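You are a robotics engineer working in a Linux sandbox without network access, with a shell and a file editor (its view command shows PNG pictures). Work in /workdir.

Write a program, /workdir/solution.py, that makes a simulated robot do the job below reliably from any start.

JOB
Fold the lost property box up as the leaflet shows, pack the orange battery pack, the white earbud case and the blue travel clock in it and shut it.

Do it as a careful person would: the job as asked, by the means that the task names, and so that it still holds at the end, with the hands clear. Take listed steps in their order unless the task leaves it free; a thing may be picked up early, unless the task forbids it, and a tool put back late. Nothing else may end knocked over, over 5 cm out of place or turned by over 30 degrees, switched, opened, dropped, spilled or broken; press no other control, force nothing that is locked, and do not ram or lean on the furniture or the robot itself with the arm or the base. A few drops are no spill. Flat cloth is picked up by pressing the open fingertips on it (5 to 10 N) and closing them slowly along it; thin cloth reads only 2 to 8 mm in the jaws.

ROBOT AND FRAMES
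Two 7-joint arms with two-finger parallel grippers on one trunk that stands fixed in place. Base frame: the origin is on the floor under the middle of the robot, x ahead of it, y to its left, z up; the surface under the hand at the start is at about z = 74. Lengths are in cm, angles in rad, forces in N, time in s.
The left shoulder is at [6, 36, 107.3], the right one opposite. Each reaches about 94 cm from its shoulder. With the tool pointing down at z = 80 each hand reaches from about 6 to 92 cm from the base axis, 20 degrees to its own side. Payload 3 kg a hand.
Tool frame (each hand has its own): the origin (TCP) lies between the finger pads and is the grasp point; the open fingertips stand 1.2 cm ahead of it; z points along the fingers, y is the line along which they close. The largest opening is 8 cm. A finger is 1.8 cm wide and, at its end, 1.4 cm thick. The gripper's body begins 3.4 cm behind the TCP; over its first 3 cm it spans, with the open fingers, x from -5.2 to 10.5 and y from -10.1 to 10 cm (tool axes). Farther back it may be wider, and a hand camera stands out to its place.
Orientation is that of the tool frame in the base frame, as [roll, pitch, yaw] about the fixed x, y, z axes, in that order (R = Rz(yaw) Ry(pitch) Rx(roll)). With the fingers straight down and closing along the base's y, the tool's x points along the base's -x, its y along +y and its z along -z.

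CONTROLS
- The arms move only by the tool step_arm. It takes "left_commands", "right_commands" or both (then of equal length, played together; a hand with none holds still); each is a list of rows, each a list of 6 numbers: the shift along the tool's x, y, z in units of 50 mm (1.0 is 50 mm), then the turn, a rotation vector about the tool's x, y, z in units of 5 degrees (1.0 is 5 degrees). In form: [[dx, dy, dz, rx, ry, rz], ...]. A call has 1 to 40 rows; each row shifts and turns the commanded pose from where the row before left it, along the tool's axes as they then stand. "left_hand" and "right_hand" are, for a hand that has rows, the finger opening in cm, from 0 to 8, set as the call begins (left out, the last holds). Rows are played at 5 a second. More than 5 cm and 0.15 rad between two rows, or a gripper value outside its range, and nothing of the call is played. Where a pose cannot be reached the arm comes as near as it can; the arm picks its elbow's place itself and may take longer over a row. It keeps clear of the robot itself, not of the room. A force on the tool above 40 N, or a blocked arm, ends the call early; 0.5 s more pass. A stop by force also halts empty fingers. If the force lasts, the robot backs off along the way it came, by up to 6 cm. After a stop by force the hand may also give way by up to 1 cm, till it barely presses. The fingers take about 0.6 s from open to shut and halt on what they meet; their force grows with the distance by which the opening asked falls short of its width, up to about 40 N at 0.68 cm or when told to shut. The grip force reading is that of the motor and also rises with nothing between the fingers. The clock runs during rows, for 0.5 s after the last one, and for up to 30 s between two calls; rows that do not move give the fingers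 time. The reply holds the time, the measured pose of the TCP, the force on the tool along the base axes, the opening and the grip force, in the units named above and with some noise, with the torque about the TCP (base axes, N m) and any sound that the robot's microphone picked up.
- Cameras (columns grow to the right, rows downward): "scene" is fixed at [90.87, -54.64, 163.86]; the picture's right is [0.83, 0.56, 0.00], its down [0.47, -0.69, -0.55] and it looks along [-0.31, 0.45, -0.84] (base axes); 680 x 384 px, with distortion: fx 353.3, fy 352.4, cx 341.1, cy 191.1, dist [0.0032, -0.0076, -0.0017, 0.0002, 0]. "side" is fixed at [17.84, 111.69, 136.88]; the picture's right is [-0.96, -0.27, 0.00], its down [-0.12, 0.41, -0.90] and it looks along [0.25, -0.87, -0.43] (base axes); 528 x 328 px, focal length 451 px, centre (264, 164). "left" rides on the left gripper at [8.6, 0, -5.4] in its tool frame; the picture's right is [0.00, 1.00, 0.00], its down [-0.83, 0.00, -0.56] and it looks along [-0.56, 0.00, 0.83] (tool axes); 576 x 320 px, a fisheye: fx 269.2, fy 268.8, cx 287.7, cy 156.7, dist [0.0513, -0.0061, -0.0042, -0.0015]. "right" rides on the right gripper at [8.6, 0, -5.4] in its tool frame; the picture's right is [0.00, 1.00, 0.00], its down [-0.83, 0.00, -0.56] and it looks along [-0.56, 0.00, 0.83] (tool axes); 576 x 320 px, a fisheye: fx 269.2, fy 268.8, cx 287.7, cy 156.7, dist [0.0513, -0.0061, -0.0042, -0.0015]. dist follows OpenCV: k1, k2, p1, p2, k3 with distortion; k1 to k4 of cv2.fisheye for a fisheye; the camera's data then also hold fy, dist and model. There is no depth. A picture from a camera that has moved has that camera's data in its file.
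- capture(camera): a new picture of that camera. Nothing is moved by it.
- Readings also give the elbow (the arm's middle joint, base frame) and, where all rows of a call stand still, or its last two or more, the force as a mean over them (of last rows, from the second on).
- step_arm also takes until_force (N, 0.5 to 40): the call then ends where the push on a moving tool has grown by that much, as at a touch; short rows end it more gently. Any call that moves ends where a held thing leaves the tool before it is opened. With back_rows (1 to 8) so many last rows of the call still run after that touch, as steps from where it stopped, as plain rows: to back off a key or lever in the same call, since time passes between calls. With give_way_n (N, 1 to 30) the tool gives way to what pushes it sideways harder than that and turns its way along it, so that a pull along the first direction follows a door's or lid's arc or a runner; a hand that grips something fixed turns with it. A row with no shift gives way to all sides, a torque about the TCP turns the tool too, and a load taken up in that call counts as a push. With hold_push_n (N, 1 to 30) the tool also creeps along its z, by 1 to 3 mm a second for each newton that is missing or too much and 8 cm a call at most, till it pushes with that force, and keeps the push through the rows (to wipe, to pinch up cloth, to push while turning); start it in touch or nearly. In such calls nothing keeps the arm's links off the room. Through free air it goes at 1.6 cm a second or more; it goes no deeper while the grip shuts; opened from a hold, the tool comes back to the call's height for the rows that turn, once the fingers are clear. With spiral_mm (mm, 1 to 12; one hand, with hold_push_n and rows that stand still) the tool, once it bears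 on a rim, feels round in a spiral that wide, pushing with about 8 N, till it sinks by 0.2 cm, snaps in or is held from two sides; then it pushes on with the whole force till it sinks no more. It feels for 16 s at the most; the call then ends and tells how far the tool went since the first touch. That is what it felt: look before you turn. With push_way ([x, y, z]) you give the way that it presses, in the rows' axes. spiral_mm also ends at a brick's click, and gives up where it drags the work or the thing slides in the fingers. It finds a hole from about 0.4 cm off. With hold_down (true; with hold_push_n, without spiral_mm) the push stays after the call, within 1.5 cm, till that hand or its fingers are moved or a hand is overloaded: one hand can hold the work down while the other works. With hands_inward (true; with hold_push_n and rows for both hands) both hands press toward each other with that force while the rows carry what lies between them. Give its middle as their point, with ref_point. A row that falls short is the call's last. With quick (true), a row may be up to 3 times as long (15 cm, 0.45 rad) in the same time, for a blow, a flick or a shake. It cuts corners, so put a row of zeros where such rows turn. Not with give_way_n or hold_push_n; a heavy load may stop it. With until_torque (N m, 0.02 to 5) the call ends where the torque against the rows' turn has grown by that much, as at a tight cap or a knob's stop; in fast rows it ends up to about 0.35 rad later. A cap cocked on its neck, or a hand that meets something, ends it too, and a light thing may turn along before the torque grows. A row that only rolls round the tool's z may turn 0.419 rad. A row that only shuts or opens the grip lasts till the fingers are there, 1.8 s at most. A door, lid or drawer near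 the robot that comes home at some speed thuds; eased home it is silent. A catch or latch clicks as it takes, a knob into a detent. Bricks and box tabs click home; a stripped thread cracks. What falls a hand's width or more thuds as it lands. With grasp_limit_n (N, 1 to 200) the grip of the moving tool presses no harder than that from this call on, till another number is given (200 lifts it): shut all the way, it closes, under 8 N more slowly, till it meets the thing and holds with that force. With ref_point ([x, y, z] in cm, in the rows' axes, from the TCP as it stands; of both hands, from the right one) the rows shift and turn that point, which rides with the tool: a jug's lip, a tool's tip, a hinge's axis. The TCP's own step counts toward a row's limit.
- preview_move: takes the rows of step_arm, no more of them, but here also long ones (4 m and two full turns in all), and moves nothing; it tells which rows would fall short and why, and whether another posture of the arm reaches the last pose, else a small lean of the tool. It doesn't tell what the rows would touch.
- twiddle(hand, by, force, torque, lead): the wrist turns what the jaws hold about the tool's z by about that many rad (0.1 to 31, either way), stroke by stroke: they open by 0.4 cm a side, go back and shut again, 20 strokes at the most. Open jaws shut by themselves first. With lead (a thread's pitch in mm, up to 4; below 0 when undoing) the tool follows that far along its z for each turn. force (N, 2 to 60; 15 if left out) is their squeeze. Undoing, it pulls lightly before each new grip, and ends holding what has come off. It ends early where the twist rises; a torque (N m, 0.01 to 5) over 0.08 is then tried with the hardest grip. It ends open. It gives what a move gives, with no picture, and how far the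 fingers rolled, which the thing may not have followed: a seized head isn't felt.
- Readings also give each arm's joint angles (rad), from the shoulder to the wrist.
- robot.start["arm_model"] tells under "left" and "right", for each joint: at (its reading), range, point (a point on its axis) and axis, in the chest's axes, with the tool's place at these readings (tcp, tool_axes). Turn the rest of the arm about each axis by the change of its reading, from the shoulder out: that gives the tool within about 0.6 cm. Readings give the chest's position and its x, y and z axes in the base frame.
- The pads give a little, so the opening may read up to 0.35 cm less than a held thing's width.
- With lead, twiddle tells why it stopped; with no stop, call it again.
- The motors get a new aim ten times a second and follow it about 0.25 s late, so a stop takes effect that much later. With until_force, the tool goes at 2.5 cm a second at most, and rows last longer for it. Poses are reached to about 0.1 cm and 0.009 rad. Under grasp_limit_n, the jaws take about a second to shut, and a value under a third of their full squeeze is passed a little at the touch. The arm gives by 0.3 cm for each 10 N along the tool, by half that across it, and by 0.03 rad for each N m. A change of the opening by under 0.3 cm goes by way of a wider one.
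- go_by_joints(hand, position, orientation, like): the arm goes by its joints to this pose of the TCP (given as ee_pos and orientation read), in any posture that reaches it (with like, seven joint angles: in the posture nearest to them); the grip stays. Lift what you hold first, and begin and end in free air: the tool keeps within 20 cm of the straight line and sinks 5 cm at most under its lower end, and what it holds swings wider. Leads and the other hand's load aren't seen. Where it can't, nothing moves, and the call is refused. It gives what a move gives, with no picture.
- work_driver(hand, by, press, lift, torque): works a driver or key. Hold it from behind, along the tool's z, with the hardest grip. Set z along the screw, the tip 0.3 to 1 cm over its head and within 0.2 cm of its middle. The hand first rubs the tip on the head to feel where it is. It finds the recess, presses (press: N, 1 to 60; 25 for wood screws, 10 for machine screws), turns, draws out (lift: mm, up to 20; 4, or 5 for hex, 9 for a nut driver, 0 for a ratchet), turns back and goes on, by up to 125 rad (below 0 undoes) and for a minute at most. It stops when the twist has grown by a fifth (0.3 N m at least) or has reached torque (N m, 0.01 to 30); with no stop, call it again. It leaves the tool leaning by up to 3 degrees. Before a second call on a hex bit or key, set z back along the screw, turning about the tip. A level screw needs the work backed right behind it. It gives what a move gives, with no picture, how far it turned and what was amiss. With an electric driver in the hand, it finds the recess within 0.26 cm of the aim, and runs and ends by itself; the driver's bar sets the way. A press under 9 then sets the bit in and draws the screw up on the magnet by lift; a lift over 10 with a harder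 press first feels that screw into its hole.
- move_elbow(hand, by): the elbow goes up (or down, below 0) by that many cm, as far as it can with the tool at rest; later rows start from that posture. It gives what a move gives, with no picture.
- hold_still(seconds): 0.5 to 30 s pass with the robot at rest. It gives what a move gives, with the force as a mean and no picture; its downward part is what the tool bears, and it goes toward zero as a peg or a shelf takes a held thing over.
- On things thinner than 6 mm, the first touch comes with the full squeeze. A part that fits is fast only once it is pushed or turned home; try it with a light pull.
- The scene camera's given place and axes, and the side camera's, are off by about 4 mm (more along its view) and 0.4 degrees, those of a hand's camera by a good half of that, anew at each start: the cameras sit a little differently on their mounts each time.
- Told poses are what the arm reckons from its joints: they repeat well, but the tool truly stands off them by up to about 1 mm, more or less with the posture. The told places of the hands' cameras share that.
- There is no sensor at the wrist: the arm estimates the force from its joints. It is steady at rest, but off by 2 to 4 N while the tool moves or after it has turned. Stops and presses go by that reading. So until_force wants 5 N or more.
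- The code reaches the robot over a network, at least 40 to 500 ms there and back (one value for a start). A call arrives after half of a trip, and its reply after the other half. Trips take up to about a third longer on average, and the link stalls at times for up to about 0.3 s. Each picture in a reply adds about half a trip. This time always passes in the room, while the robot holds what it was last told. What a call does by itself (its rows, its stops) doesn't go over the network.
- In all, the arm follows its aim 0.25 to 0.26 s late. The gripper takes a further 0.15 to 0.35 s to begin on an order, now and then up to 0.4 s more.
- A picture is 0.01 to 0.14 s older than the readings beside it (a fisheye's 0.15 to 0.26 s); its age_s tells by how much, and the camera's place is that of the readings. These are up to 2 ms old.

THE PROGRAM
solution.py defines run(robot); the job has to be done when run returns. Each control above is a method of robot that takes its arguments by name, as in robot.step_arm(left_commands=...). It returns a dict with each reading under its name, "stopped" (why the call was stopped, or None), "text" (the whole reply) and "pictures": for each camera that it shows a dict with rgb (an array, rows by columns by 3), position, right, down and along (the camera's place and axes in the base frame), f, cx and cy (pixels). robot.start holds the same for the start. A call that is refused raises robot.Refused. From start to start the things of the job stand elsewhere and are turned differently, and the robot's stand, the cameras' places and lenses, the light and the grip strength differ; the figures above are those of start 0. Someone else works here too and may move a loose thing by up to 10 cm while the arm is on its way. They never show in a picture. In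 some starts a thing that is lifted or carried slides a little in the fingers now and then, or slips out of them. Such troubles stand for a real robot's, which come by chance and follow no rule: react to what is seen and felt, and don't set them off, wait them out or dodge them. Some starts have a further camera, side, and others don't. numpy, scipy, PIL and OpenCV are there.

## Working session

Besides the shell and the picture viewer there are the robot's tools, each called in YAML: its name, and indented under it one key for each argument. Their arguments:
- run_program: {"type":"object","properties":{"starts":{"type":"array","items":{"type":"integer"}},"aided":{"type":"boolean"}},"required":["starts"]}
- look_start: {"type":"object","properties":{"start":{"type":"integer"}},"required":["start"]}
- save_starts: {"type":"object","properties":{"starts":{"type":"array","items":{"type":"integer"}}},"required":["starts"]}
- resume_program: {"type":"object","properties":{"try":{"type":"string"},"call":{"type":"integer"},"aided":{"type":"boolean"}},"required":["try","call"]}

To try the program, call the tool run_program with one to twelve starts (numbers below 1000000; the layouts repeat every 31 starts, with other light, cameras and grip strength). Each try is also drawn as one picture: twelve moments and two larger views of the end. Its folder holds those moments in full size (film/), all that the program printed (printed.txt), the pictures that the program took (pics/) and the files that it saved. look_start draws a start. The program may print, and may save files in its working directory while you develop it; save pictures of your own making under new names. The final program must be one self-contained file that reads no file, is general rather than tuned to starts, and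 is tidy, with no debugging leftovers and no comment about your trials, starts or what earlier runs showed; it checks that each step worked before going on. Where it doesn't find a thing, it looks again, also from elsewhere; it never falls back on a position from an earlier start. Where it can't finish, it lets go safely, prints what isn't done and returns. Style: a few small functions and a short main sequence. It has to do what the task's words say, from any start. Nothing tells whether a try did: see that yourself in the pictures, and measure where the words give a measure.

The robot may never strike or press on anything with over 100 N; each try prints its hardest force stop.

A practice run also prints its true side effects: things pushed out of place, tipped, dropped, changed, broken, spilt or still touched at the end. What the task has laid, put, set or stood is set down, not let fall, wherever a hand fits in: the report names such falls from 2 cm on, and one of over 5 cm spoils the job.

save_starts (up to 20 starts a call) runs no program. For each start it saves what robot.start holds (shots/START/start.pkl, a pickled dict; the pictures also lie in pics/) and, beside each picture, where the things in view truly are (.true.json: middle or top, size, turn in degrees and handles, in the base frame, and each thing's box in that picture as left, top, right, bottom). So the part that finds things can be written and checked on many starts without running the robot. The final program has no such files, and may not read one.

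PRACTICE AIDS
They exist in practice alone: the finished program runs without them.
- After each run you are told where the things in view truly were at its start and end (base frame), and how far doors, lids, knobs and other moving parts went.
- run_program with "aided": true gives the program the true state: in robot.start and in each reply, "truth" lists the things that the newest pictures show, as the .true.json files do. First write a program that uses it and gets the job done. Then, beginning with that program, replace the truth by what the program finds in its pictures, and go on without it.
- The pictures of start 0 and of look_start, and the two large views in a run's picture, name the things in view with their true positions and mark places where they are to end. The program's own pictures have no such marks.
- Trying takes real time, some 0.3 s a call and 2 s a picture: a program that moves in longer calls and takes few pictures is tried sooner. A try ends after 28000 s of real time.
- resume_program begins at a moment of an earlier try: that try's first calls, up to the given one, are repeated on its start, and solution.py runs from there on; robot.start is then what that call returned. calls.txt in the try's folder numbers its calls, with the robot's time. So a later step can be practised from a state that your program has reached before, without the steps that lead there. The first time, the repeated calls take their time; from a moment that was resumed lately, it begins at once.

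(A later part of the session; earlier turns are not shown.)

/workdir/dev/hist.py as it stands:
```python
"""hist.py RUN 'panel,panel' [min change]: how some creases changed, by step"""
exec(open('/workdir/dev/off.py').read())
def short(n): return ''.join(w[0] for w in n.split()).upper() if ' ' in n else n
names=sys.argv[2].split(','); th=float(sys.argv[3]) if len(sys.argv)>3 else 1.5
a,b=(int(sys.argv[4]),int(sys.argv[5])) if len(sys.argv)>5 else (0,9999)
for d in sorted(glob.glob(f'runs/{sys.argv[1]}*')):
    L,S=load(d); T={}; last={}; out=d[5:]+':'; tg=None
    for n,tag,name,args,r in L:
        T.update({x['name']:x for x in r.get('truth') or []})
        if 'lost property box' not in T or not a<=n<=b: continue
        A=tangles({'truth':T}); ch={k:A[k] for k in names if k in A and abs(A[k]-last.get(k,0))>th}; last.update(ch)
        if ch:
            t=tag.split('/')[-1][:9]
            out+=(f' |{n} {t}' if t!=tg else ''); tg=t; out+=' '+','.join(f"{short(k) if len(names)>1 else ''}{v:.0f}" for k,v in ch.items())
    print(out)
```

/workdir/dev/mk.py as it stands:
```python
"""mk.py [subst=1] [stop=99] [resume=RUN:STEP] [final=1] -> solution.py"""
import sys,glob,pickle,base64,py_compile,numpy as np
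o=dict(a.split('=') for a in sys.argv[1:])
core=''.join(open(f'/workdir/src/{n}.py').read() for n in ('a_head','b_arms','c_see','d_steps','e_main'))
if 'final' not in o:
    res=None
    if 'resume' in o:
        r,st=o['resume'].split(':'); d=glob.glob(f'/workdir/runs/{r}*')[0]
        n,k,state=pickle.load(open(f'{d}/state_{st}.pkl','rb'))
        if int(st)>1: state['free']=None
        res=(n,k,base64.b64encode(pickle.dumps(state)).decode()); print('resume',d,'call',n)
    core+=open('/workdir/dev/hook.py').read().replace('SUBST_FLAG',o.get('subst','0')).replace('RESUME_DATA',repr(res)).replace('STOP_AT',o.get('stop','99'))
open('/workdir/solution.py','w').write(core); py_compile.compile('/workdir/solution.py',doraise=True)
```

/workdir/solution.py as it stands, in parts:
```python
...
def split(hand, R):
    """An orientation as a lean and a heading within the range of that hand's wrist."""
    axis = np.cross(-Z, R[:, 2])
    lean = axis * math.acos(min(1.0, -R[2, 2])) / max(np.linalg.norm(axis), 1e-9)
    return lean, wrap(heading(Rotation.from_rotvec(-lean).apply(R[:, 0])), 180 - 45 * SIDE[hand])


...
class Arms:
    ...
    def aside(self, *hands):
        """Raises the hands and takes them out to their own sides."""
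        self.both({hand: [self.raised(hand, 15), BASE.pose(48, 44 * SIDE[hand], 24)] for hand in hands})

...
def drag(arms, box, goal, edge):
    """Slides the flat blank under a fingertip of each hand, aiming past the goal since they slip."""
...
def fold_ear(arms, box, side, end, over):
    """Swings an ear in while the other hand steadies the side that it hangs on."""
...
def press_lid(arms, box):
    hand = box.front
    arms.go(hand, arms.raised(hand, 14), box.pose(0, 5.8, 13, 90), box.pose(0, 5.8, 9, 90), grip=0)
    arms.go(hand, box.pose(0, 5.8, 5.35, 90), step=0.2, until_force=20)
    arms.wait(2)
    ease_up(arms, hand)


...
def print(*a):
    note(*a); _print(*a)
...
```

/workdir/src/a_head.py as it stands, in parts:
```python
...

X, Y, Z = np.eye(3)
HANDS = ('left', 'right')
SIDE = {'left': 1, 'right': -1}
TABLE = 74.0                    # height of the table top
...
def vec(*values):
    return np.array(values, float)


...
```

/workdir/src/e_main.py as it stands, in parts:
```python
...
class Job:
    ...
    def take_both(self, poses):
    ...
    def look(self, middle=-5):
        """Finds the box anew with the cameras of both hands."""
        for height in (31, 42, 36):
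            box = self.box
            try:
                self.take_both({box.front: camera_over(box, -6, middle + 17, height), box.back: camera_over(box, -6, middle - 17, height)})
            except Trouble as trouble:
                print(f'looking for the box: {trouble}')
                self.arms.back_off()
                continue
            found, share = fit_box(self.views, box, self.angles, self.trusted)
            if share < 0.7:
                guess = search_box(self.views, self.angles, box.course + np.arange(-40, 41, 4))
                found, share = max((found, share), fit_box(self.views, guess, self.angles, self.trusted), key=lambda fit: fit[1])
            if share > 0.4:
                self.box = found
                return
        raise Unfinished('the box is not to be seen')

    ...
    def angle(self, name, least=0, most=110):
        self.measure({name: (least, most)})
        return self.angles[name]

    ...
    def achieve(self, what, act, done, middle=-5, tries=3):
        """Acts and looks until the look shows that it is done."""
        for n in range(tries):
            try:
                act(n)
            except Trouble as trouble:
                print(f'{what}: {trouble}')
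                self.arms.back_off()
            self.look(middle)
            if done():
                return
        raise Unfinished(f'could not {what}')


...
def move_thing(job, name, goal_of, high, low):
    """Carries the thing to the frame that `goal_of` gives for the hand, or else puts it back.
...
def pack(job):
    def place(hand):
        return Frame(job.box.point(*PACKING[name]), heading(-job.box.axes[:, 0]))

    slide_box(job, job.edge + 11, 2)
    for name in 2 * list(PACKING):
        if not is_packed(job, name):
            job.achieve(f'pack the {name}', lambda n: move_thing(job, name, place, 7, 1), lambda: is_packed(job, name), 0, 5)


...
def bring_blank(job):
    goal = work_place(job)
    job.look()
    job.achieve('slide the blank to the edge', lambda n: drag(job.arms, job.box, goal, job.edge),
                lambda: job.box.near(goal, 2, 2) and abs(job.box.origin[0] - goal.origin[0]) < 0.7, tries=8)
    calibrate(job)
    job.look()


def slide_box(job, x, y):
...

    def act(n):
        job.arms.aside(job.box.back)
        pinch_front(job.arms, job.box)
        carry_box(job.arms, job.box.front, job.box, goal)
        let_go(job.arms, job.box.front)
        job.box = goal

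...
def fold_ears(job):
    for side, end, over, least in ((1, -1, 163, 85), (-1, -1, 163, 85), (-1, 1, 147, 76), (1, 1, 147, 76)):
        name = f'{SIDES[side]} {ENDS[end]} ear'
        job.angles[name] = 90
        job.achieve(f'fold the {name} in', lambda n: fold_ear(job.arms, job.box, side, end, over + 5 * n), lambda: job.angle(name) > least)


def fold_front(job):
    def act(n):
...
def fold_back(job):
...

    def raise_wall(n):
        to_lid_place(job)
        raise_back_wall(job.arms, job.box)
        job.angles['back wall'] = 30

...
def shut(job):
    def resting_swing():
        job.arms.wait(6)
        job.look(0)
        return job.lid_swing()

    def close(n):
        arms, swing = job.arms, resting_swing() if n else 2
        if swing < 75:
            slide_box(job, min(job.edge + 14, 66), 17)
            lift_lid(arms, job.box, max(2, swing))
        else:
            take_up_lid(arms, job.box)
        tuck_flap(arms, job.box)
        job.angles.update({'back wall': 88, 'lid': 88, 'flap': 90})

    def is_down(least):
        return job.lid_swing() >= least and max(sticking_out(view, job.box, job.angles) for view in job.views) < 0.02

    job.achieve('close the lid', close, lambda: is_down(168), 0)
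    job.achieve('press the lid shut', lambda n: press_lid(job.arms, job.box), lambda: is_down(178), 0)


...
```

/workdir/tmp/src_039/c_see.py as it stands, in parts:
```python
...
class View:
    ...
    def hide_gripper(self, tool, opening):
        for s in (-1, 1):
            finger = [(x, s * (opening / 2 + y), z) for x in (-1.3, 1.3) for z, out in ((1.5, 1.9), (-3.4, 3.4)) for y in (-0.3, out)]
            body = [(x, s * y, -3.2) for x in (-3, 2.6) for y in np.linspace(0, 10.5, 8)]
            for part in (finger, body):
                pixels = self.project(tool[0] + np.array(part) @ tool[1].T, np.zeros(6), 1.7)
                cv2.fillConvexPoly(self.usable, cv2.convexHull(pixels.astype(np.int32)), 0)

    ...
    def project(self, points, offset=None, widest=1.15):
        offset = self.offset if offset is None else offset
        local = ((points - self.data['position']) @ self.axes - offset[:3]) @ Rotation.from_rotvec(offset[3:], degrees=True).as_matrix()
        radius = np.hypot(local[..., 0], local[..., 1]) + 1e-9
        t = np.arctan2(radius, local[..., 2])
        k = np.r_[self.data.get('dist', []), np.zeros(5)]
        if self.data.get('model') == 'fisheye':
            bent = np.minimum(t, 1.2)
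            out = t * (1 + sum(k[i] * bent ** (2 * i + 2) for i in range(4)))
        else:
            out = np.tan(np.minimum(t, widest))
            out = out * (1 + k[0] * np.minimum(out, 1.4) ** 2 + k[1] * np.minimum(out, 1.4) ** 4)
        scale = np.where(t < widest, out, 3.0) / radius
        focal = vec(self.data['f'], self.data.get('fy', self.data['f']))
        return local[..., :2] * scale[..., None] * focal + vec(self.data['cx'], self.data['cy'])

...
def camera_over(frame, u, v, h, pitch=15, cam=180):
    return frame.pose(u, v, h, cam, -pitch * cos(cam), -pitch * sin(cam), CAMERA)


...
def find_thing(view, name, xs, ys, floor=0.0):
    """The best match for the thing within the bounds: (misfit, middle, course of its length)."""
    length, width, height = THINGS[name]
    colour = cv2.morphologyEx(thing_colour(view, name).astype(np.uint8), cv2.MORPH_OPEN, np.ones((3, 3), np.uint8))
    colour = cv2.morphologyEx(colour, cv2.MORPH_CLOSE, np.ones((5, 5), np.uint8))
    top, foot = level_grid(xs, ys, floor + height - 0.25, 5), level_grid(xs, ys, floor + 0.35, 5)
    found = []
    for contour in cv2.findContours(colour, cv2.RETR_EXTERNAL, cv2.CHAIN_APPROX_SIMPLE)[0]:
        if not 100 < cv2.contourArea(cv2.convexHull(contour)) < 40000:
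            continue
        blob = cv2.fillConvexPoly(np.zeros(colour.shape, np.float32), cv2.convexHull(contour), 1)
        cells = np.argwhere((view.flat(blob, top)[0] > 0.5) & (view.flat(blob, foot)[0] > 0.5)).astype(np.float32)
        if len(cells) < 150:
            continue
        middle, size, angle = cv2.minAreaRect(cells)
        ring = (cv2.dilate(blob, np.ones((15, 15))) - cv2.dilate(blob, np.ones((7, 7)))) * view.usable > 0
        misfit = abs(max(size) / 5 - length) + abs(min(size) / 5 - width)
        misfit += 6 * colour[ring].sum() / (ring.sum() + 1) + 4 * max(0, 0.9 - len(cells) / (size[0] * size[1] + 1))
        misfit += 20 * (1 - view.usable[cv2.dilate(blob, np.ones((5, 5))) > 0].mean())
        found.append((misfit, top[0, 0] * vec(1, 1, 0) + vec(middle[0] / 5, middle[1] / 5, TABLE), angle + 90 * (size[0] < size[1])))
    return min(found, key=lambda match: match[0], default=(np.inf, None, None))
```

run_program:
  starts: [96,111,105,118]
  aided: true

```text
start 96: the program ran to its end; ended at 1035 s after 472 calls; force stops 0; side effects: none; picture: runs/052_start96/film.png
truly, at the start (base frame, cm): lost property box middle [58.8, 19.8, 74.1], turned -174.0 degrees; orange battery pack middle [68.2, -28.0, 75.0], turned 176.0 degrees; lost property box inside top [58.8, 19.7, 74.2], turned -174.0 degrees; white earbud case middle [47.7, -23.9, 75.1], turned 11.0 degrees; blue travel clock middle [64.1, 47.9, 74.9], turned -63.0 degrees; lost property box front wall middle [57.6, 30.8, 74.1], turned to -0.0 degrees (shut 90.0, open 0.0); lost property box wall top middle [57.3, 33.6, 74.1], turned to -0.0 degrees (shut 90.0, open 0.0); lost property box inner wall middle [57.0, 36.4, 74.1], turned to -0.0 degrees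 (shut 90.0, open 0.0); lost property box right front ear middle [45.5, 29.6, 74.1], turned to -0.0 degrees (shut 90.0, open 0.0); lost property box right side middle [46.7, 18.5, 74.1], turned to 0.0 degrees (shut 90.0, open 0.0); lost property box left front ear middle [69.7, 32.2, 74.1], turned to -0.0 degrees (shut 90.0, open 0.0); lost property box left side middle [71.0, 21.2, 74.1], turned to 0.0 degrees (shut 90.0, open 0.0); lost property box back wall middle [60.0, 8.8, 74.1], turned to -0.0 degrees (shut 90.0, open 0.0); lost property box lid flap middle [62.4, -12.0, 74.1], turned to 0.0 degrees (shut 90.0, open 0.0); lost property box right back ear middle [47.9, 7.6, 74.1], turned to 0.0 degrees (shut 90.0, open 0.0); lost property box right lid wing middle [50.0, -3.4, 74.1], turned to 0.0 degrees (shut 90.0, open 0.0)
truly, at the end (base frame, cm): lost property box middle [48.9, 16.8, 74.1], turned -179.0 degrees; orange battery pack middle [49.2, 11.8, 75.2], turned -179.0 degrees; lost property box inside top [48.9, 16.7, 74.2], turned -179.0 degrees; white earbud case middle [53.5, 18.6, 75.3], turned 2.0 degrees; blue travel clock middle [44.3, 18.6, 75.1], turned -89.0 degrees; lost property box wall top middle [48.8, 25.1, 79.3], turned to 84.3 degrees (shut 90.0, open 0.0); lost property box front wall middle [48.8, 25.3, 76.7], turned to 89.5 degrees (shut 90.0, open 0.0); lost property box lid flap middle [48.8, 24.5, 77.0], turned to 87.4 degrees (shut 90.0, open 0.0); lost property box back wall middle [49.1, 8.3, 76.7], turned to 87.7 degrees (shut 90.0, open 0.0); lost property box inner wall middle [48.8, 24.8, 76.8], turned to 94.8 degrees (shut 90.0, open 0.0); lost property box left front ear middle [55.4, 25.2, 76.7], turned to 89.6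 degrees (shut 90.0, open 0.0); lost property box left back ear middle [55.9, 8.7, 76.7], turned to 89.5 degrees (shut 90.0, open 0.0); lost property box right front ear middle [42.1, 25.0, 76.7], turned to 89.6 degrees (shut 90.0, open 0.0); lost property box right back ear middle [42.3, 8.5, 76.7], turned to 89.5 degrees (shut 90.0, open 0.0); lost property box lid middle [49.0, 16.3, 79.3], turned to 92.4 degrees (shut 90.0, open 0.0); lost property box left lid wing middle [58.0, 16.8, 77.2], turned to 94.4 degrees (shut 90.0, open 0.0)
truly, parts that move: lost property box front wall turns from 90 (shut) to 0 (open) degrees: -0 at the start, -0 to 90.6 on the way, 89.5 at the end; lost property box wall top turns from 90 (shut) to 0 (open) degrees: -0 at the start, -0.1 to 99.7 on the way, 84.3 at the end; lost property box inner wall turns from 90 (shut) to 0 (open) degrees: -0 at the start, -0.1 to 107.7 on the way, 94.8 at the end; lost property box right front ear turns from 90 (shut) to 0 (open) degrees: -0 at the start, -42 to 141.7 on the way, 89.6 at the end; lost property box right side turns from 90 (shut) to 0 (open) degrees: 0 at the start, 0 to 153.4 on the way, 89.8 at the end; lost property box left front ear turns from 90 (shut) to 0 (open) degrees: -0 at the start, -51.7 to 144.1 on the way, 89.6 at the end; lost property box left side turns from 90 (shut) to 0 (open) degrees: 0 at the start, -0.1 to 155.7 on the way, 90.4 at the end; lost property box back wall turns from 90 (shut) to 0 (open) degrees: -0 at the start, -1.6 to 90.5 on the way, 87.7 at the end
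The box is folded, packed and shut.

start 111: the program ran to its end; ended at 1123 s after 512 calls; force stops 1, the hardest at 40 N; side effects: none; picture: runs/052_start111/film.png
truly, at the start (base frame, cm): lost property box middle [70.9, 0.7, 74.1], turned -169.0 degrees; orange battery pack middle [64.1, -36.9, 75.0], turned 108.0 degrees; lost property box inside top [70.9, 0.6, 74.2], turned -169.0 degrees; white earbud case middle [83.7, -44.3, 75.1], turned 118.0 degrees; blue travel clock middle [69.9, 36.9, 74.9], turned -164.0 degrees; lost property box right front ear middle [56.7, 9.2, 74.1], turned to -0.0 degrees (shut 90.0, open 0.0); lost property box inner wall middle [67.5, 17.1, 74.1], turned to -0.0 degrees (shut 90.0, open 0.0); lost property box wall top middle [68.1, 14.3, 74.1], turned to -0.0 degrees (shut 90.0, open 0.0); lost property box front wall middle [68.7, 11.6, 74.1], turned to -0.0 degrees (shut 90.0, open 0.0); lost property box right lid wing middle [64.2, -23.2, 74.1], turned to 0.0 degrees (shut 90.0, open 0.0); lost property box right side middle [58.9, -1.7, 74.1], turned to 0.0 degrees (shut 90.0, open 0.0); lost property box right back ear middle [61.1, -12.5, 74.1], turned to 0.0 degrees (shut 90.0, open 0.0); lost property box lid flap middle [77.2, -30.7, 74.1], turned to 0.0 degrees (shut 90.0, open 0.0); lost property box lid middle [75.2, -20.6, 74.1], turned to 0.0 degrees (shut 90.0, open 0.0); lost property box left front ear middle [80.6, 14.1, 74.1], turned to -0.0 degrees (shut 90.0, open 0.0); lost property box back wall middle [73.1, -10.1, 74.1], turned to -0.0 degrees (shut 90.0, open 0.0)
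truly, at the end (base frame, cm): lost property box middle [66.1, 16.9, 74.1], turned -178.0 degrees; orange battery pack middle [66.3, 12.3, 75.2], turned -178.0 degrees; lost property box inside top [66.1, 16.8, 74.2], turned -178.0 degrees; white earbud case middle [70.7, 19.3, 75.3], turned -178.0 degrees; blue travel clock middle [61.4, 18.9, 75.1], turned -178.0 degrees; lost property box wall top middle [65.9, 25.2, 79.3], turned to 87.2 degrees (shut 90.0, open 0.0); lost property box back wall middle [66.4, 8.4, 76.7], turned to 87.7 degrees (shut 90.0, open 0.0); lost property box lid flap middle [65.9, 24.6, 77.1], turned to 87.5 degrees (shut 90.0, open 0.0); lost property box front wall middle [65.9, 25.4, 76.7], turned to 89.5 degrees (shut 90.0, open 0.0); lost property box inner wall middle [65.9, 24.9, 76.8], turned to 92.0 degrees (shut 90.0, open 0.0); lost property box left back ear middle [73.1, 8.9, 76.6], turned to 89.5 degrees (shut 90.0, open 0.0); lost property box left front ear middle [72.5, 25.3, 76.7], turned to 89.6 degrees (shut 90.0, open 0.0); lost property box right back ear middle [59.5, 8.5, 76.7], turned to 89.5 degrees (shut 90.0, open 0.0); lost property box right front ear middle [59.2, 25.0, 76.7], turned to 89.6 degrees (shut 90.0, open 0.0); lost property box lid middle [66.1, 16.4, 79.3], turned to 92.3 degrees (shut 90.0, open 0.0); lost property box left lid wing middle [75.2, 17.0, 77.2], turned to 94.2 degrees (shut 90.0, open 0.0)
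truly, parts that move: lost property box right front ear turns from 90 (shut) to 0 (open) degrees: -0 at the start, -31.9 to 139.7 on the way, 89.6 at the end; lost property box inner wall turns from 90 (shut) to 0 (open) degrees: -0 at the start, -0.1 to 107.9 on the way, 92 at the end; lost property box wall top turns from 90 (shut) to 0 (open) degrees: -0 at the start, -0.1 to 99.4 on the way, 87.2 at the end; lost property box front wall turns from 90 (shut) to 0 (open) degrees: -0 at the start, -0 to 90.6 on the way, 89.5 at the end; lost property box right lid wing turns from 90 (shut) to 0 (open) degrees: 0 at the start, 0 to 156.4 on the way, 91.5 at the end; lost property box right side turns from 90 (shut) to 0 (open) degrees: 0 at the start, 0 to 151.7 on the way, 89.8 at the end; lost property box right back ear turns from 90 (shut) to 0 (open) degrees: 0 at the start, -34.8 to 159.5 on the way, 89.5 at the end; lost property box lid flap turns from 90 (shut) to 0 (open) degrees: 0 at the start, -1.8 to 119.5 on the way, 87.5 at the end
  !![223] fold_front/act/press_tabs_home: heard: click, click | stopped (left hand): the force on the tool passed its limit at 40 N (the readings are from after the stop); the commanded pose i
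pack the orange battery pack: stopped in row 15 (right hand): the held thing left the tool; the commanded pose is now the measured one
pack the blue travel clock: the blue travel clock is not gripped where it was seen
The box is folded, packed and shut.

start 105: the program ran to its end; ended at 1117 s after 535 calls; force stops 0; side effects: none; picture: runs/052_start105/film.png
truly, at the start (base frame, cm): lost property box middle [60.2, 5.1, 74.1], turned 10.0 degrees; orange battery pack middle [58.3, -29.6, 75.0], turned -75.0 degrees; lost property box inside top [60.2, 5.2, 74.2], turned 10.0 degrees; white earbud case middle [80.3, -44.8, 75.1], turned -130.0 degrees; blue travel clock middle [66.7, 45.9, 74.9], turned -138.0 degrees; lost property box back wall middle [58.3, 16.0, 74.1], turned to -0.0 degrees (shut 90.0, open 0.0); lost property box lid middle [56.5, 26.5, 74.1], turned to 0.0 degrees (shut 90.0, open 0.0); lost property box right back ear middle [70.3, 17.9, 74.1], turned to 0.0 degrees (shut 90.0, open 0.0); lost property box inner wall middle [63.0, -11.4, 74.1], turned to -0.0 degrees (shut 90.0, open 0.0); lost property box right lid wing middle [67.6, 28.8, 74.1], turned to 0.0 degrees (shut 90.0, open 0.0); lost property box left back ear middle [46.3, 13.9, 74.1], turned to 0.0 degrees (shut 90.0, open 0.0); lost property box wall top middle [62.5, -8.7, 74.1], turned to -0.0 degrees (shut 90.0, open 0.0); lost property box left lid wing middle [45.3, 25.0, 74.1], turned to 0.0 degrees (shut 90.0, open 0.0); lost property box left front ear middle [50.1, -8.0, 74.1], turned to -0.0 degrees (shut 90.0, open 0.0); lost property box front wall middle [62.0, -5.9, 74.1], turned to -0.0 degrees (shut 90.0, open 0.0);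 lost property box right side middle [72.2, 7.1, 74.1], turned to 0.0 degrees (shut 90.0, open 0.0)
truly, at the end (base frame, cm): lost property box middle [59.0, -17.1, 74.1], turned -1.0 degrees; orange battery pack middle [59.1, -12.2, 75.2], turned -3.0 degrees; lost property box inside top [59.0, -17.0, 74.2], turned -1.0 degrees; white earbud case middle [63.5, -19.1, 75.3], turned 179.0 degrees; blue travel clock middle [54.3, -18.9, 75.1], turned 179.0 degrees; lost property box wall top middle [58.9, -25.4, 79.3], turned to 85.4 degrees (shut 90.0, open 0.0); lost property box front wall middle [58.9, -25.6, 76.7], turned to 89.5 degrees (shut 90.0, open 0.0); lost property box back wall middle [59.1, -8.5, 76.7], turned to 87.7 degrees (shut 90.0, open 0.0); lost property box lid flap middle [59.0, -24.7, 76.9], turned to 87.1 degrees (shut 90.0, open 0.0); lost property box inner wall middle [58.9, -25.1, 76.8], turned to 93.8 degrees (shut 90.0, open 0.0); lost property box right front ear middle [65.6, -25.4, 76.7], turned to 89.6 degrees (shut 90.0, open 0.0); lost property box right back ear middle [66.0, -8.9, 76.7], turned to 89.5 degrees (shut 90.0, open 0.0); lost property box left front ear middle [52.2, -25.3, 76.7], turned to 89.6 degrees (shut 90.0, open 0.0); lost property box left back ear middle [52.3, -8.8, 76.7], turned to 89.5 degrees (shut 90.0, open 0.0); lost property box lid middle [59.0, -16.5, 79.2], turned to 92.8 degrees (shut 90.0, open 0.0); lost property box right lid wing middle [68.2, -17.0, 77.2], turned to 93.3 degrees (shut 90.0, open 0.0)
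truly, parts that move: lost property box back wall turns from 90 (shut) to 0 (open) degrees: -0 at the start, -0.6 to 90.5 on the way, 87.7 at the end; lost property box lid turns from 90 (shut) to 0 (open) degrees: 0 at the start, -1.3 to 92.8 on the way, 92.8 at the end; lost property box right back ear turns from 90 (shut) to 0 (open) degrees: 0 at the start, -33.2 to 158.2 on the way, 89.5 at the end; lost property box inner wall turns from 90 (shut) to 0 (open) degrees: -0 at the start, -0 to 107.9 on the way, 93.8 at the end; lost property box right lid wing turns from 90 (shut) to 0 (open) degrees: 0 at the start, -0.1 to 159.5 on the way, 93.3 at the end; lost property box left back ear turns from 90 (shut) to 0 (open) degrees: 0 at the start, -44.6 to 159.2 on the way, 89.5 at the end; lost property box wall top turns from 90 (shut) to 0 (open) degrees: -0 at the start, -0 to 99.4 on the way, 85.4 at the end; lost property box left lid wing turns from 90 (shut) to 0 (open) degrees: 0 at the start, 0 to 157 on the way, 91.6 at the end
pack the orange battery pack: stopped in row 8 (right hand): the held thing left the tool; the commanded pose is now the measured one
pack the orange battery pack: the orange battery pack is not gripped where it was seen
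The box is folded, packed and shut.

start 118: the program ran to its end; ended at 1047 s after 479 calls; force stops 0; side effects: none; picture: runs/052_start118/film.png
truly, at the start (base frame, cm): lost property box middle [65.1, 13.5, 74.1], turned 180.0 degrees; orange battery pack middle [87.8, -26.8, 75.0], turned 22.0 degrees; lost property box inside top [65.1, 13.4, 74.2], turned 180.0 degrees; white earbud case middle [63.2, -30.0, 75.1], turned -163.0 degrees; blue travel clock middle [57.9, 42.8, 74.9], turned -101.0 degrees; lost property box lid flap middle [65.0, -18.5, 74.1], turned to 0.0 degrees (shut 90.0, open 0.0); lost property box right front ear middle [53.0, 24.7, 74.1], turned to -0.0 degrees (shut 90.0, open 0.0); lost property box lid middle [65.1, -8.2, 74.1], turned to 0.0 degrees (shut 90.0, open 0.0); lost property box right lid wing middle [53.8, -8.6, 74.1], turned to 0.0 degrees (shut 90.0, open 0.0); lost property box right side middle [52.9, 13.6, 74.1], turned to 0.0 degrees (shut 90.0, open 0.0); lost property box front wall middle [65.2, 24.6, 74.1], turned to -0.0 degrees (shut 90.0, open 0.0); lost property box wall top middle [65.2, 27.5, 74.1], turned to -0.0 degrees (shut 90.0, open 0.0); lost property box inner wall middle [65.2, 30.3, 74.1], turned to -0.0 degrees (shut 90.0, open 0.0); lost property box left lid wing middle [76.4, -8.6, 74.1], turned to 0.0 degrees (shut 90.0, open 0.0); lost property box back wall middle [65.1, 2.5, 74.1], turned to -0.0 degrees (shut 90.0, open 0.0); lost property box right back ear middle [52.9, 2.6, 74.1], turned to 0.0 degrees (shut 90.0, open 0.0)
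truly, at the end (base frame, cm): lost property box middle [64.0, 17.0, 74.1], turned -179.0 degrees; orange battery pack middle [64.0, 11.9, 75.2], turned 1.0 degrees; lost property box inside top [64.0, 16.9, 74.2], turned -179.0 degrees; white earbud case middle [68.5, 18.7, 75.3], turned -179.0 degrees; blue travel clock middle [59.3, 18.7, 75.1], turned -89.0 degrees; lost property box wall top middle [64.0, 25.2, 79.3], turned to 84.1 degrees (shut 90.0, open 0.0); lost property box front wall middle [64.0, 25.5, 76.7], turned to 89.5 degrees (shut 90.0, open 0.0); lost property box lid flap middle [64.0, 24.6, 77.1], turned to 87.4 degrees (shut 90.0, open 0.0); lost property box back wall middle [64.1, 8.4, 76.7], turned to 87.7 degrees (shut 90.0, open 0.0); lost property box inner wall middle [64.0, 25.0, 76.8], turned to 95.1 degrees (shut 90.0, open 0.0); lost property box left front ear middle [70.6, 25.3, 76.7], turned to 89.6 degrees (shut 90.0, open 0.0); lost property box left back ear middle [70.9, 8.8, 76.7], turned to 89.5 degrees (shut 90.0, open 0.0); lost property box right front ear middle [57.3, 25.2, 76.7], turned to 89.6 degrees (shut 90.0, open 0.0); lost property box right back ear middle [57.3, 8.7, 76.7], turned to 89.5 degrees (shut 90.0, open 0.0); lost property box lid middle [64.0, 16.4, 79.3], turned to 92.4 degrees (shut 90.0, open 0.0); lost property box left lid wing middle [73.1, 16.9, 77.2], turned to 95.0 degrees (shut 90.0, open 0.0)
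truly, parts that move: lost property box lid flap turns from 90 (shut) to 0 (open) degrees: 0 at the start, -0.8 to 119.3 on the way, 87.4 at the end; lost property box right front ear turns from 90 (shut) to 0 (open) degrees: -0 at the start, -36 to 139.9 on the way, 89.6 at the end; lost property box lid turns from 90 (shut) to 0 (open) degrees: 0 at the start, -0.4 to 92.4 on the way, 92.4 at the end; lost property box right lid wing turns from 90 (shut) to 0 (open) degrees: 0 at the start, 0 to 157 on the way, 91.8 at the end; lost property box right side turns from 90 (shut) to 0 (open) degrees: 0 at the start, 0 to 152.8 on the way, 89.9 at the end; lost property box front wall turns from 90 (shut) to 0 (open) degrees: -0 at the start, -0 to 90.6 on the way, 89.5 at the end; lost property box wall top turns from 90 (shut) to 0 (open) degrees: -0 at the start, -0 to 99.5 on the way, 84.1 at the end; lost property box inner wall turns from 90 (shut) to 0 (open) degrees: -0 at the start, -0 to 107.4 on the way, 95.1 at the end
The box is folded, packed and shut.
```

```bash
cd /workdir; python3 dev/hist.py 052 'back wall,lid' 4 | cut -c1-420; for s in 111 105; do echo == $s; sed -n '/pack/,$p' runs/052_start$s/detail.txt | cut -c1-170 | grep -v "packed: seen False true False" | head -40; done
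```

```text
052_start105: |82 start_far BW11,lid5 BW0,lid0 |261 scoop lid5 |262 raise_bac BW68,lid23 BW88,lid12 BW33 |282 fold_flap lid3 |295 fold_wing BW0 |503 lift_lid BW60,lid21 |508 swing_lid BW90,lid44 |511 tuck_flap lid68 lid79 lid88 |526 press_lid lid93
052_start111: |73 start_far BW11,lid4 BW0,lid0 |253 scoop lid5 |254 raise_bac BW69,lid22 BW73 BW88,lid9 BW34 |274 fold_flap lid2 |287 fold_wing BW0 |481 lift_lid BW63,lid16 |486 swing_lid lid44 BW90 |489 tuck_flap lid68 lid73 lid80 lid90
052_start118: |83 start_far BW11,lid4 BW1,lid0 |257 scoop lid5 |258 raise_bac BW74,lid15 BW86,lid4 BW32 |291 fold_wing BW0 |300 ease_up lid0 |448 lift_lid BW61,lid15 |452 swing_lid BW66,lid10 BW90,lid44 |456 tuck_flap lid69 lid73 lid80 lid90
052_start96: |84 start_far BW11,lid4 BW0,lid0 |261 scoop lid5 |262 raise_bac BW75,lid14 BW86,lid5 BW32 |295 fold_wing BW0 |298 hold_down lid0 |439 lift_lid BW62,lid15 |444 swing_lid lid44 BW90 |447 tuck_flap lid69 lid74 lid82 lid89
== 111
[352] pack/slide_box box=[66.   1.9],90 err=[-0.02  0.1 ],0.2
[357] orang at [ 74.05 -45.02],180 err=[-0.05 -0.02],0
  !![362] pack/move_thing: stopped in row 15 (right hand): the held thing left the tool; the commanded pose is now the measured one
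pack the orange battery pack: stopped in row 15 (right hand): the held thing left the tool; the commanded pose is now the measured one
[374] pack box=[66.   1.9],90 err=[-0.05  0.07],0.2
[383] orang at [ 71.7  -36.24],27 err=[-0.1  -0.04],-0
[398] pack box=[66.   1.9],90 err=[-0.06  0.07],0.2
   orang packed: seen True true True [ 0.14 -5.07  1.2 ]
[403] white at [ 83.8 -44.1],117 err=[0.1 0.2],-1
[418] pack box=[66.   1.9],90 err=[-0.06  0.08],0.2
   white packed: seen True true True [4.67 1.7  1.3 ]
[423] blue  at [69.85 36.9 ],104 err=[-0.05  0.  ],-2
pack the blue travel clock: the blue travel clock is not gripped where it was seen
[438] pack box=[66.   1.9],90 err=[-0.04  0.09],0.2
[447] blue  at [73.77 46.12],107 err=[-0.03  0.02],-1
[462] pack box=[66.   1.9],90 err=[-0.06  0.09],0.3
   blue  packed: seen True true True [-4.53  1.83  1.1 ]
   orang packed: seen True true True [ 0.14 -5.09  1.2 ]
   white packed: seen True true True [4.67 1.69 1.3 ]
   blue  packed: seen True true True [-4.53  1.83  1.1 ]
[476] shut/close/slide_box box=[66.1 17. ],90 err=[-0.1   0.02],0.3 WT=87 IW=92
[501] shut box=[66.1 16.9],92 err=[0.08 0.03],-0.6 BW=88 lid=90 flap=90
    back wall: 88 (88) lid: 89 (90) [0. 0.]
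[512] shut box=[66.1 16.9],92 err=[0.03 0.04],-0.5 lid=92 flap=88
    back wall: 87 (88) lid: 93 (92) [0. 0.]
The box is folded, packed and shut.
== 105
[374] pack/slide_box box=[56.  -1.9],-90 err=[0.05 0.03],-0.2
[379] orang at [ 51.19 -39.05],180 err=[-0.01  0.05],0
  !![384] pack/move_thing: stopped in row 8 (right hand): the held thing left the tool; the commanded pose is now the measured one
pack the orange battery pack: stopped in row 8 (right hand): the held thing left the tool; the commanded pose is now the measured one
[396] pack box=[56.  -1.9],-90 err=[-0.05 -0.  ],-0.1
[405] orang at [ 51.08 -40.7 ],170 err=[-0.02 -0.  ],0
pack the orange battery pack: the orange battery pack is not gripped where it was seen
[420] pack box=[56.  -1.9],-90 err=[-0.07  0.  ],0.0
[429] orang at [ 56.91 -40.59],171 err=[0.01 0.01],1
[444] pack box=[56.  -1.9],-90 err=[-0.06 -0.  ],-0.0
   orang packed: seen True true True [-0.04 -5.    1.2 ]
[449] white at [ 80.41 -44.7 ],50 err=[0.11 0.1 ],0
[465] pack box=[56.  -1.9],-90 err=[-0.08 -0.01],-0.1
   white packed: seen True true True [4.48 1.7  1.3 ]
[470] blue  at [66.74 45.89],42 err=[ 0.04 -0.01],0
[485] pack box=[56.  -1.9],-90 err=[-0.07  0.  ],0.1
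   blue  packed: seen True true True [-4.73  1.59  1.1 ]
   orang packed: seen True true True [-0.02 -5.1   1.2 ]
   white packed: seen True true True [4.47 1.7  1.3 ]
   blue  packed: seen True true True [-4.73  1.59  1.1 ]
[498] shut/close/slide_box box=[ 59.1 -17.1],-90 err=[ 0.01 -0.  ],0.0
[524] shut box=[ 59.  -17.1],-91 err=[ 0.14 -0.02],0.5 BW=88 lid=88 flap=91
    back wall: 87 (88) lid: 89 (88) [0. 0.]
[535] shut box=[ 59.  -17.1],-91 err=[ 0.07 -0.01],0.3 lid=93 flap=87 NBE=90 FBE=90
    back wall: 87 (88) lid: 93 (93) [0. 0.]
The box is folded, packed and shut.
```

```bash
cd /workdir && python3 dev/mk.py final=1 && python3 - <<'E'
import ast,re,collections
s=open('solution.py').read(); t=ast.parse(s)
names=collections.Counter(n.id for n in ast.walk(t) if isinstance(n,ast.Name) and isinstance(n.ctx,ast.Load))
names.update(n.attr for n in ast.walk(t) if isinstance(n,ast.Attribute) and isinstance(n.ctx,ast.Load))
for n in ast.walk(t):
    if isinstance(n,(ast.FunctionDef,ast.ClassDef)) and not names[n.name] and not n.name.startswith('__'): print('unused def',n.name)
    if isinstance(n,ast.Name) and isinstance(n.ctx,ast.Store) and not names[n.id] and n.id!='_': print('unused var',n.id,n.lineno)
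    if isinstance(n,ast.Attribute) and isinstance(n.ctx,ast.Store) and not names[n.attr]: print('unused attr',n.attr,n.lineno)
    if isinstance(n,ast.FunctionDef):
        used={m.id for m in ast.walk(n) if isinstance(m,ast.Name) and isinstance(m.ctx,ast.Load)}
        for a in n.args.args:
            if a.arg not in used and a.arg!='self': print('unused arg',n.name,a.arg)
        for m in ast.walk(n):
            if isinstance(m,ast.Name) and isinstance(m.ctx,ast.Store) and m.id not in used and m.id!='_': print('unused local',n.name,m.id)
print('long lines',[(i+1,len(l)) for i,l in enumerate(s.split('\n')) if len(l)>132])
print('longest defs',sorted([(n.end_lineno-n.lineno+1,n.name) for n in ast.walk(t) if isinstance(n,ast.FunctionDef)])[-6:])
print(re.findall(r'.*(?:truth|open\(|pickle|debug|TODO|trial|aided).*',s))
E
grep -n "print(" solution.py; wc -l solution.py
```

```text
unused def run
unused arg place hand
unused arg act n
unused arg act n
unused arg raise_wall n
unused var Y 17
long lines [(355, 134), (372, 136), (612, 133), (1011, 139), (1320, 139)]
longest defs [(21, 'find_thing'), (21, 'shut'), (27, 'fit_box'), (29, 'match_rim'), (31, 'move_thing'), (34, 'play')]
[]
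268:                    print(f'while backing off: {trouble}')
452:    blank = footprint(box, folded({}), PLAN)
459:def footprint(box, shapes, grid):
478:        inside = footprint(Frame((0, 0), course), shapes, window)
838:            print(f'pressing the tabs home: {trouble}')
1013:                print(f'looking for the box: {trouble}')
1043:                print(f'{what}: {trouble}')
1219:        swept = swept | footprint(job.box.toward(goal, share), folded({}), PLAN)
1259:                print(f'moving the {name} aside: {trouble}')
1421:            print(f'Stopped: {reason}. Not done: ' + ', '.join(what for what, _ in STEPS[n:]) + '.')
1424:    print('The box is folded, packed and shut.')
1424 solution.py
```

```bash
cd /workdir && sed -n '355p;372p;612p;1011p;1320p' solution.py && python3 - <<'E'
def sub(p,*pairs):
    s=open(p).read()
    for a,b in pairs:
        assert s.count(a)==1,(a,s.count(a))
        s=s.replace(a,b)
    open(p,'w').write(s)
sub('src/a_head.py',("X, Y, Z = np.eye(3)\n","X, Z = np.eye(3)[::2]\n"))
sub('src/c_see.py',
("""            finger = [(x, s * (opening / 2 + y), z) for x in (-1.3, 1.3) for z, out in ((1.5, 1.9), (-3.4, 3.4)) for y in (-0.3, out)]
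""","""            finger = [(x, s * (opening / 2 + y), z)
                      for x in (-1.3, 1.3) for z, out in ((1.5, 1.9), (-3.4, 3.4)) for y in (-0.3, out)]
"""),
("""        local = ((points - self.data['position']) @ self.axes - offset[:3]) @ Rotation.from_rotvec(offset[3:], degrees=True).as_matrix()
""","""        tilt = Rotation.from_rotvec(offset[3:], degrees=True).as_matrix()
        local = ((points - self.data['position']) @ self.axes - offset[:3]) @ tilt
"""),
("""        found.append((misfit, top[0, 0] * vec(1, 1, 0) + vec(middle[0] / 5, middle[1] / 5, TABLE), angle + 90 * (size[0] < size[1])))
""","""        middle = top[0, 0] * vec(1, 1, 0) + vec(middle[0] / 5, middle[1] / 5, TABLE)
        found.append((misfit, middle, angle + 90 * (size[0] < size[1])))
"""))
sub('src/e_main.py',
("""                self.take_both({box.front: camera_over(box, -6, middle + 17, height), box.back: camera_over(box, -6, middle - 17, height)})
""","""                self.take_both({box.front: camera_over(box, -6, middle + 17, height),
                                box.back: camera_over(box, -6, middle - 17, height)})
"""),
("""        job.achieve(f'fold the {name} in', lambda n: fold_ear(job.arms, job.box, side, end, over + 5 * n), lambda: job.angle(name) > least)
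""","""        job.achieve(f'fold the {name} in', lambda n: fold_ear(job.arms, job.box, side, end, over + 5 * n),
                    lambda: job.angle(name) > least)
"""),
("    def place(hand):\n","    def place(_):\n"),
("""    def act(n):
        job.arms.aside(job.box.back)""","""    def act(_):
        job.arms.aside(job.box.back)"""),
("""    def act(n):
        job.arms.aside(job.box.front)""","""    def act(_):
        job.arms.aside(job.box.front)"""),
("    def raise_wall(n):","    def raise_wall(_):"),
("lambda n: move_thing(","lambda _: move_thing("),
("lambda n: drag(","lambda _: drag("),
("lambda n: press_lid(","lambda _: press_lid("),
('''"""Acts and looks until the look shows that it is done."""''','''"""Acts and looks until the look shows that it is done. `act` is told how often it has failed."""'''))
E
grep -n '\bY\b' src/*.py; python3 dev/dryrun.py 45 1 | tail -5; python3 dev/mk.py final=1; cp solution.py tmp/final_v1.py; md5sum solution.py; tail -28 solution.py
```

```text
            finger = [(x, s * (opening / 2 + y), z) for x in (-1.3, 1.3) for z, out in ((1.5, 1.9), (-3.4, 3.4)) for y in (-0.3, out)]
        local = ((points - self.data['position']) @ self.axes - offset[:3]) @ Rotation.from_rotvec(offset[3:], degrees=True).as_matrix()
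        found.append((misfit, top[0, 0] * vec(1, 1, 0) + vec(middle[0] / 5, middle[1] / 5, TABLE), angle + 90 * (size[0] < size[1])))
                self.take_both({box.front: camera_over(box, -6, middle + 17, height), box.back: camera_over(box, -6, middle - 17, height)})
        job.achieve(f'fold the {name} in', lambda n: fold_ear(job.arms, job.box, side, end, over + 5 * n), lambda: job.angle(name) > least)
== edge 45 1
  slide the box clear=1.84 23/24 @close:1393/lift_lid:929
765c99cef1e4b81d2c3b4df464123923  solution.py
    job.achieve('close the lid', close, lambda: is_down(168), 0)
    job.achieve('press the lid shut', lambda _: press_lid(job.arms, job.box), lambda: is_down(178), 0)


STEPS = [
    ('finding the box and the things', survey),
    ('making room', clear_the_table),
    ('bringing the blank to the edge', bring_blank),
    ('the sides', fold_sides),
    ('the ears', fold_ears),
    ('the front wall', fold_front),
    ('the back wall and the flap', fold_back),
    ('the wings', fold_wings),
    ('packing', pack),
    ('shutting the lid', shut),
]


def run(robot):
    job = Job(robot)
    for n, (_, step) in enumerate(STEPS):
        try:
            step(job)
        except Exception as reason:
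            print(f'Stopped: {reason}. Not done: ' + ', '.join(what for what, _ in STEPS[n:]) + '.')
            job.arms.back_off()
            return
    print('The box is folded, packed and shut.')
```

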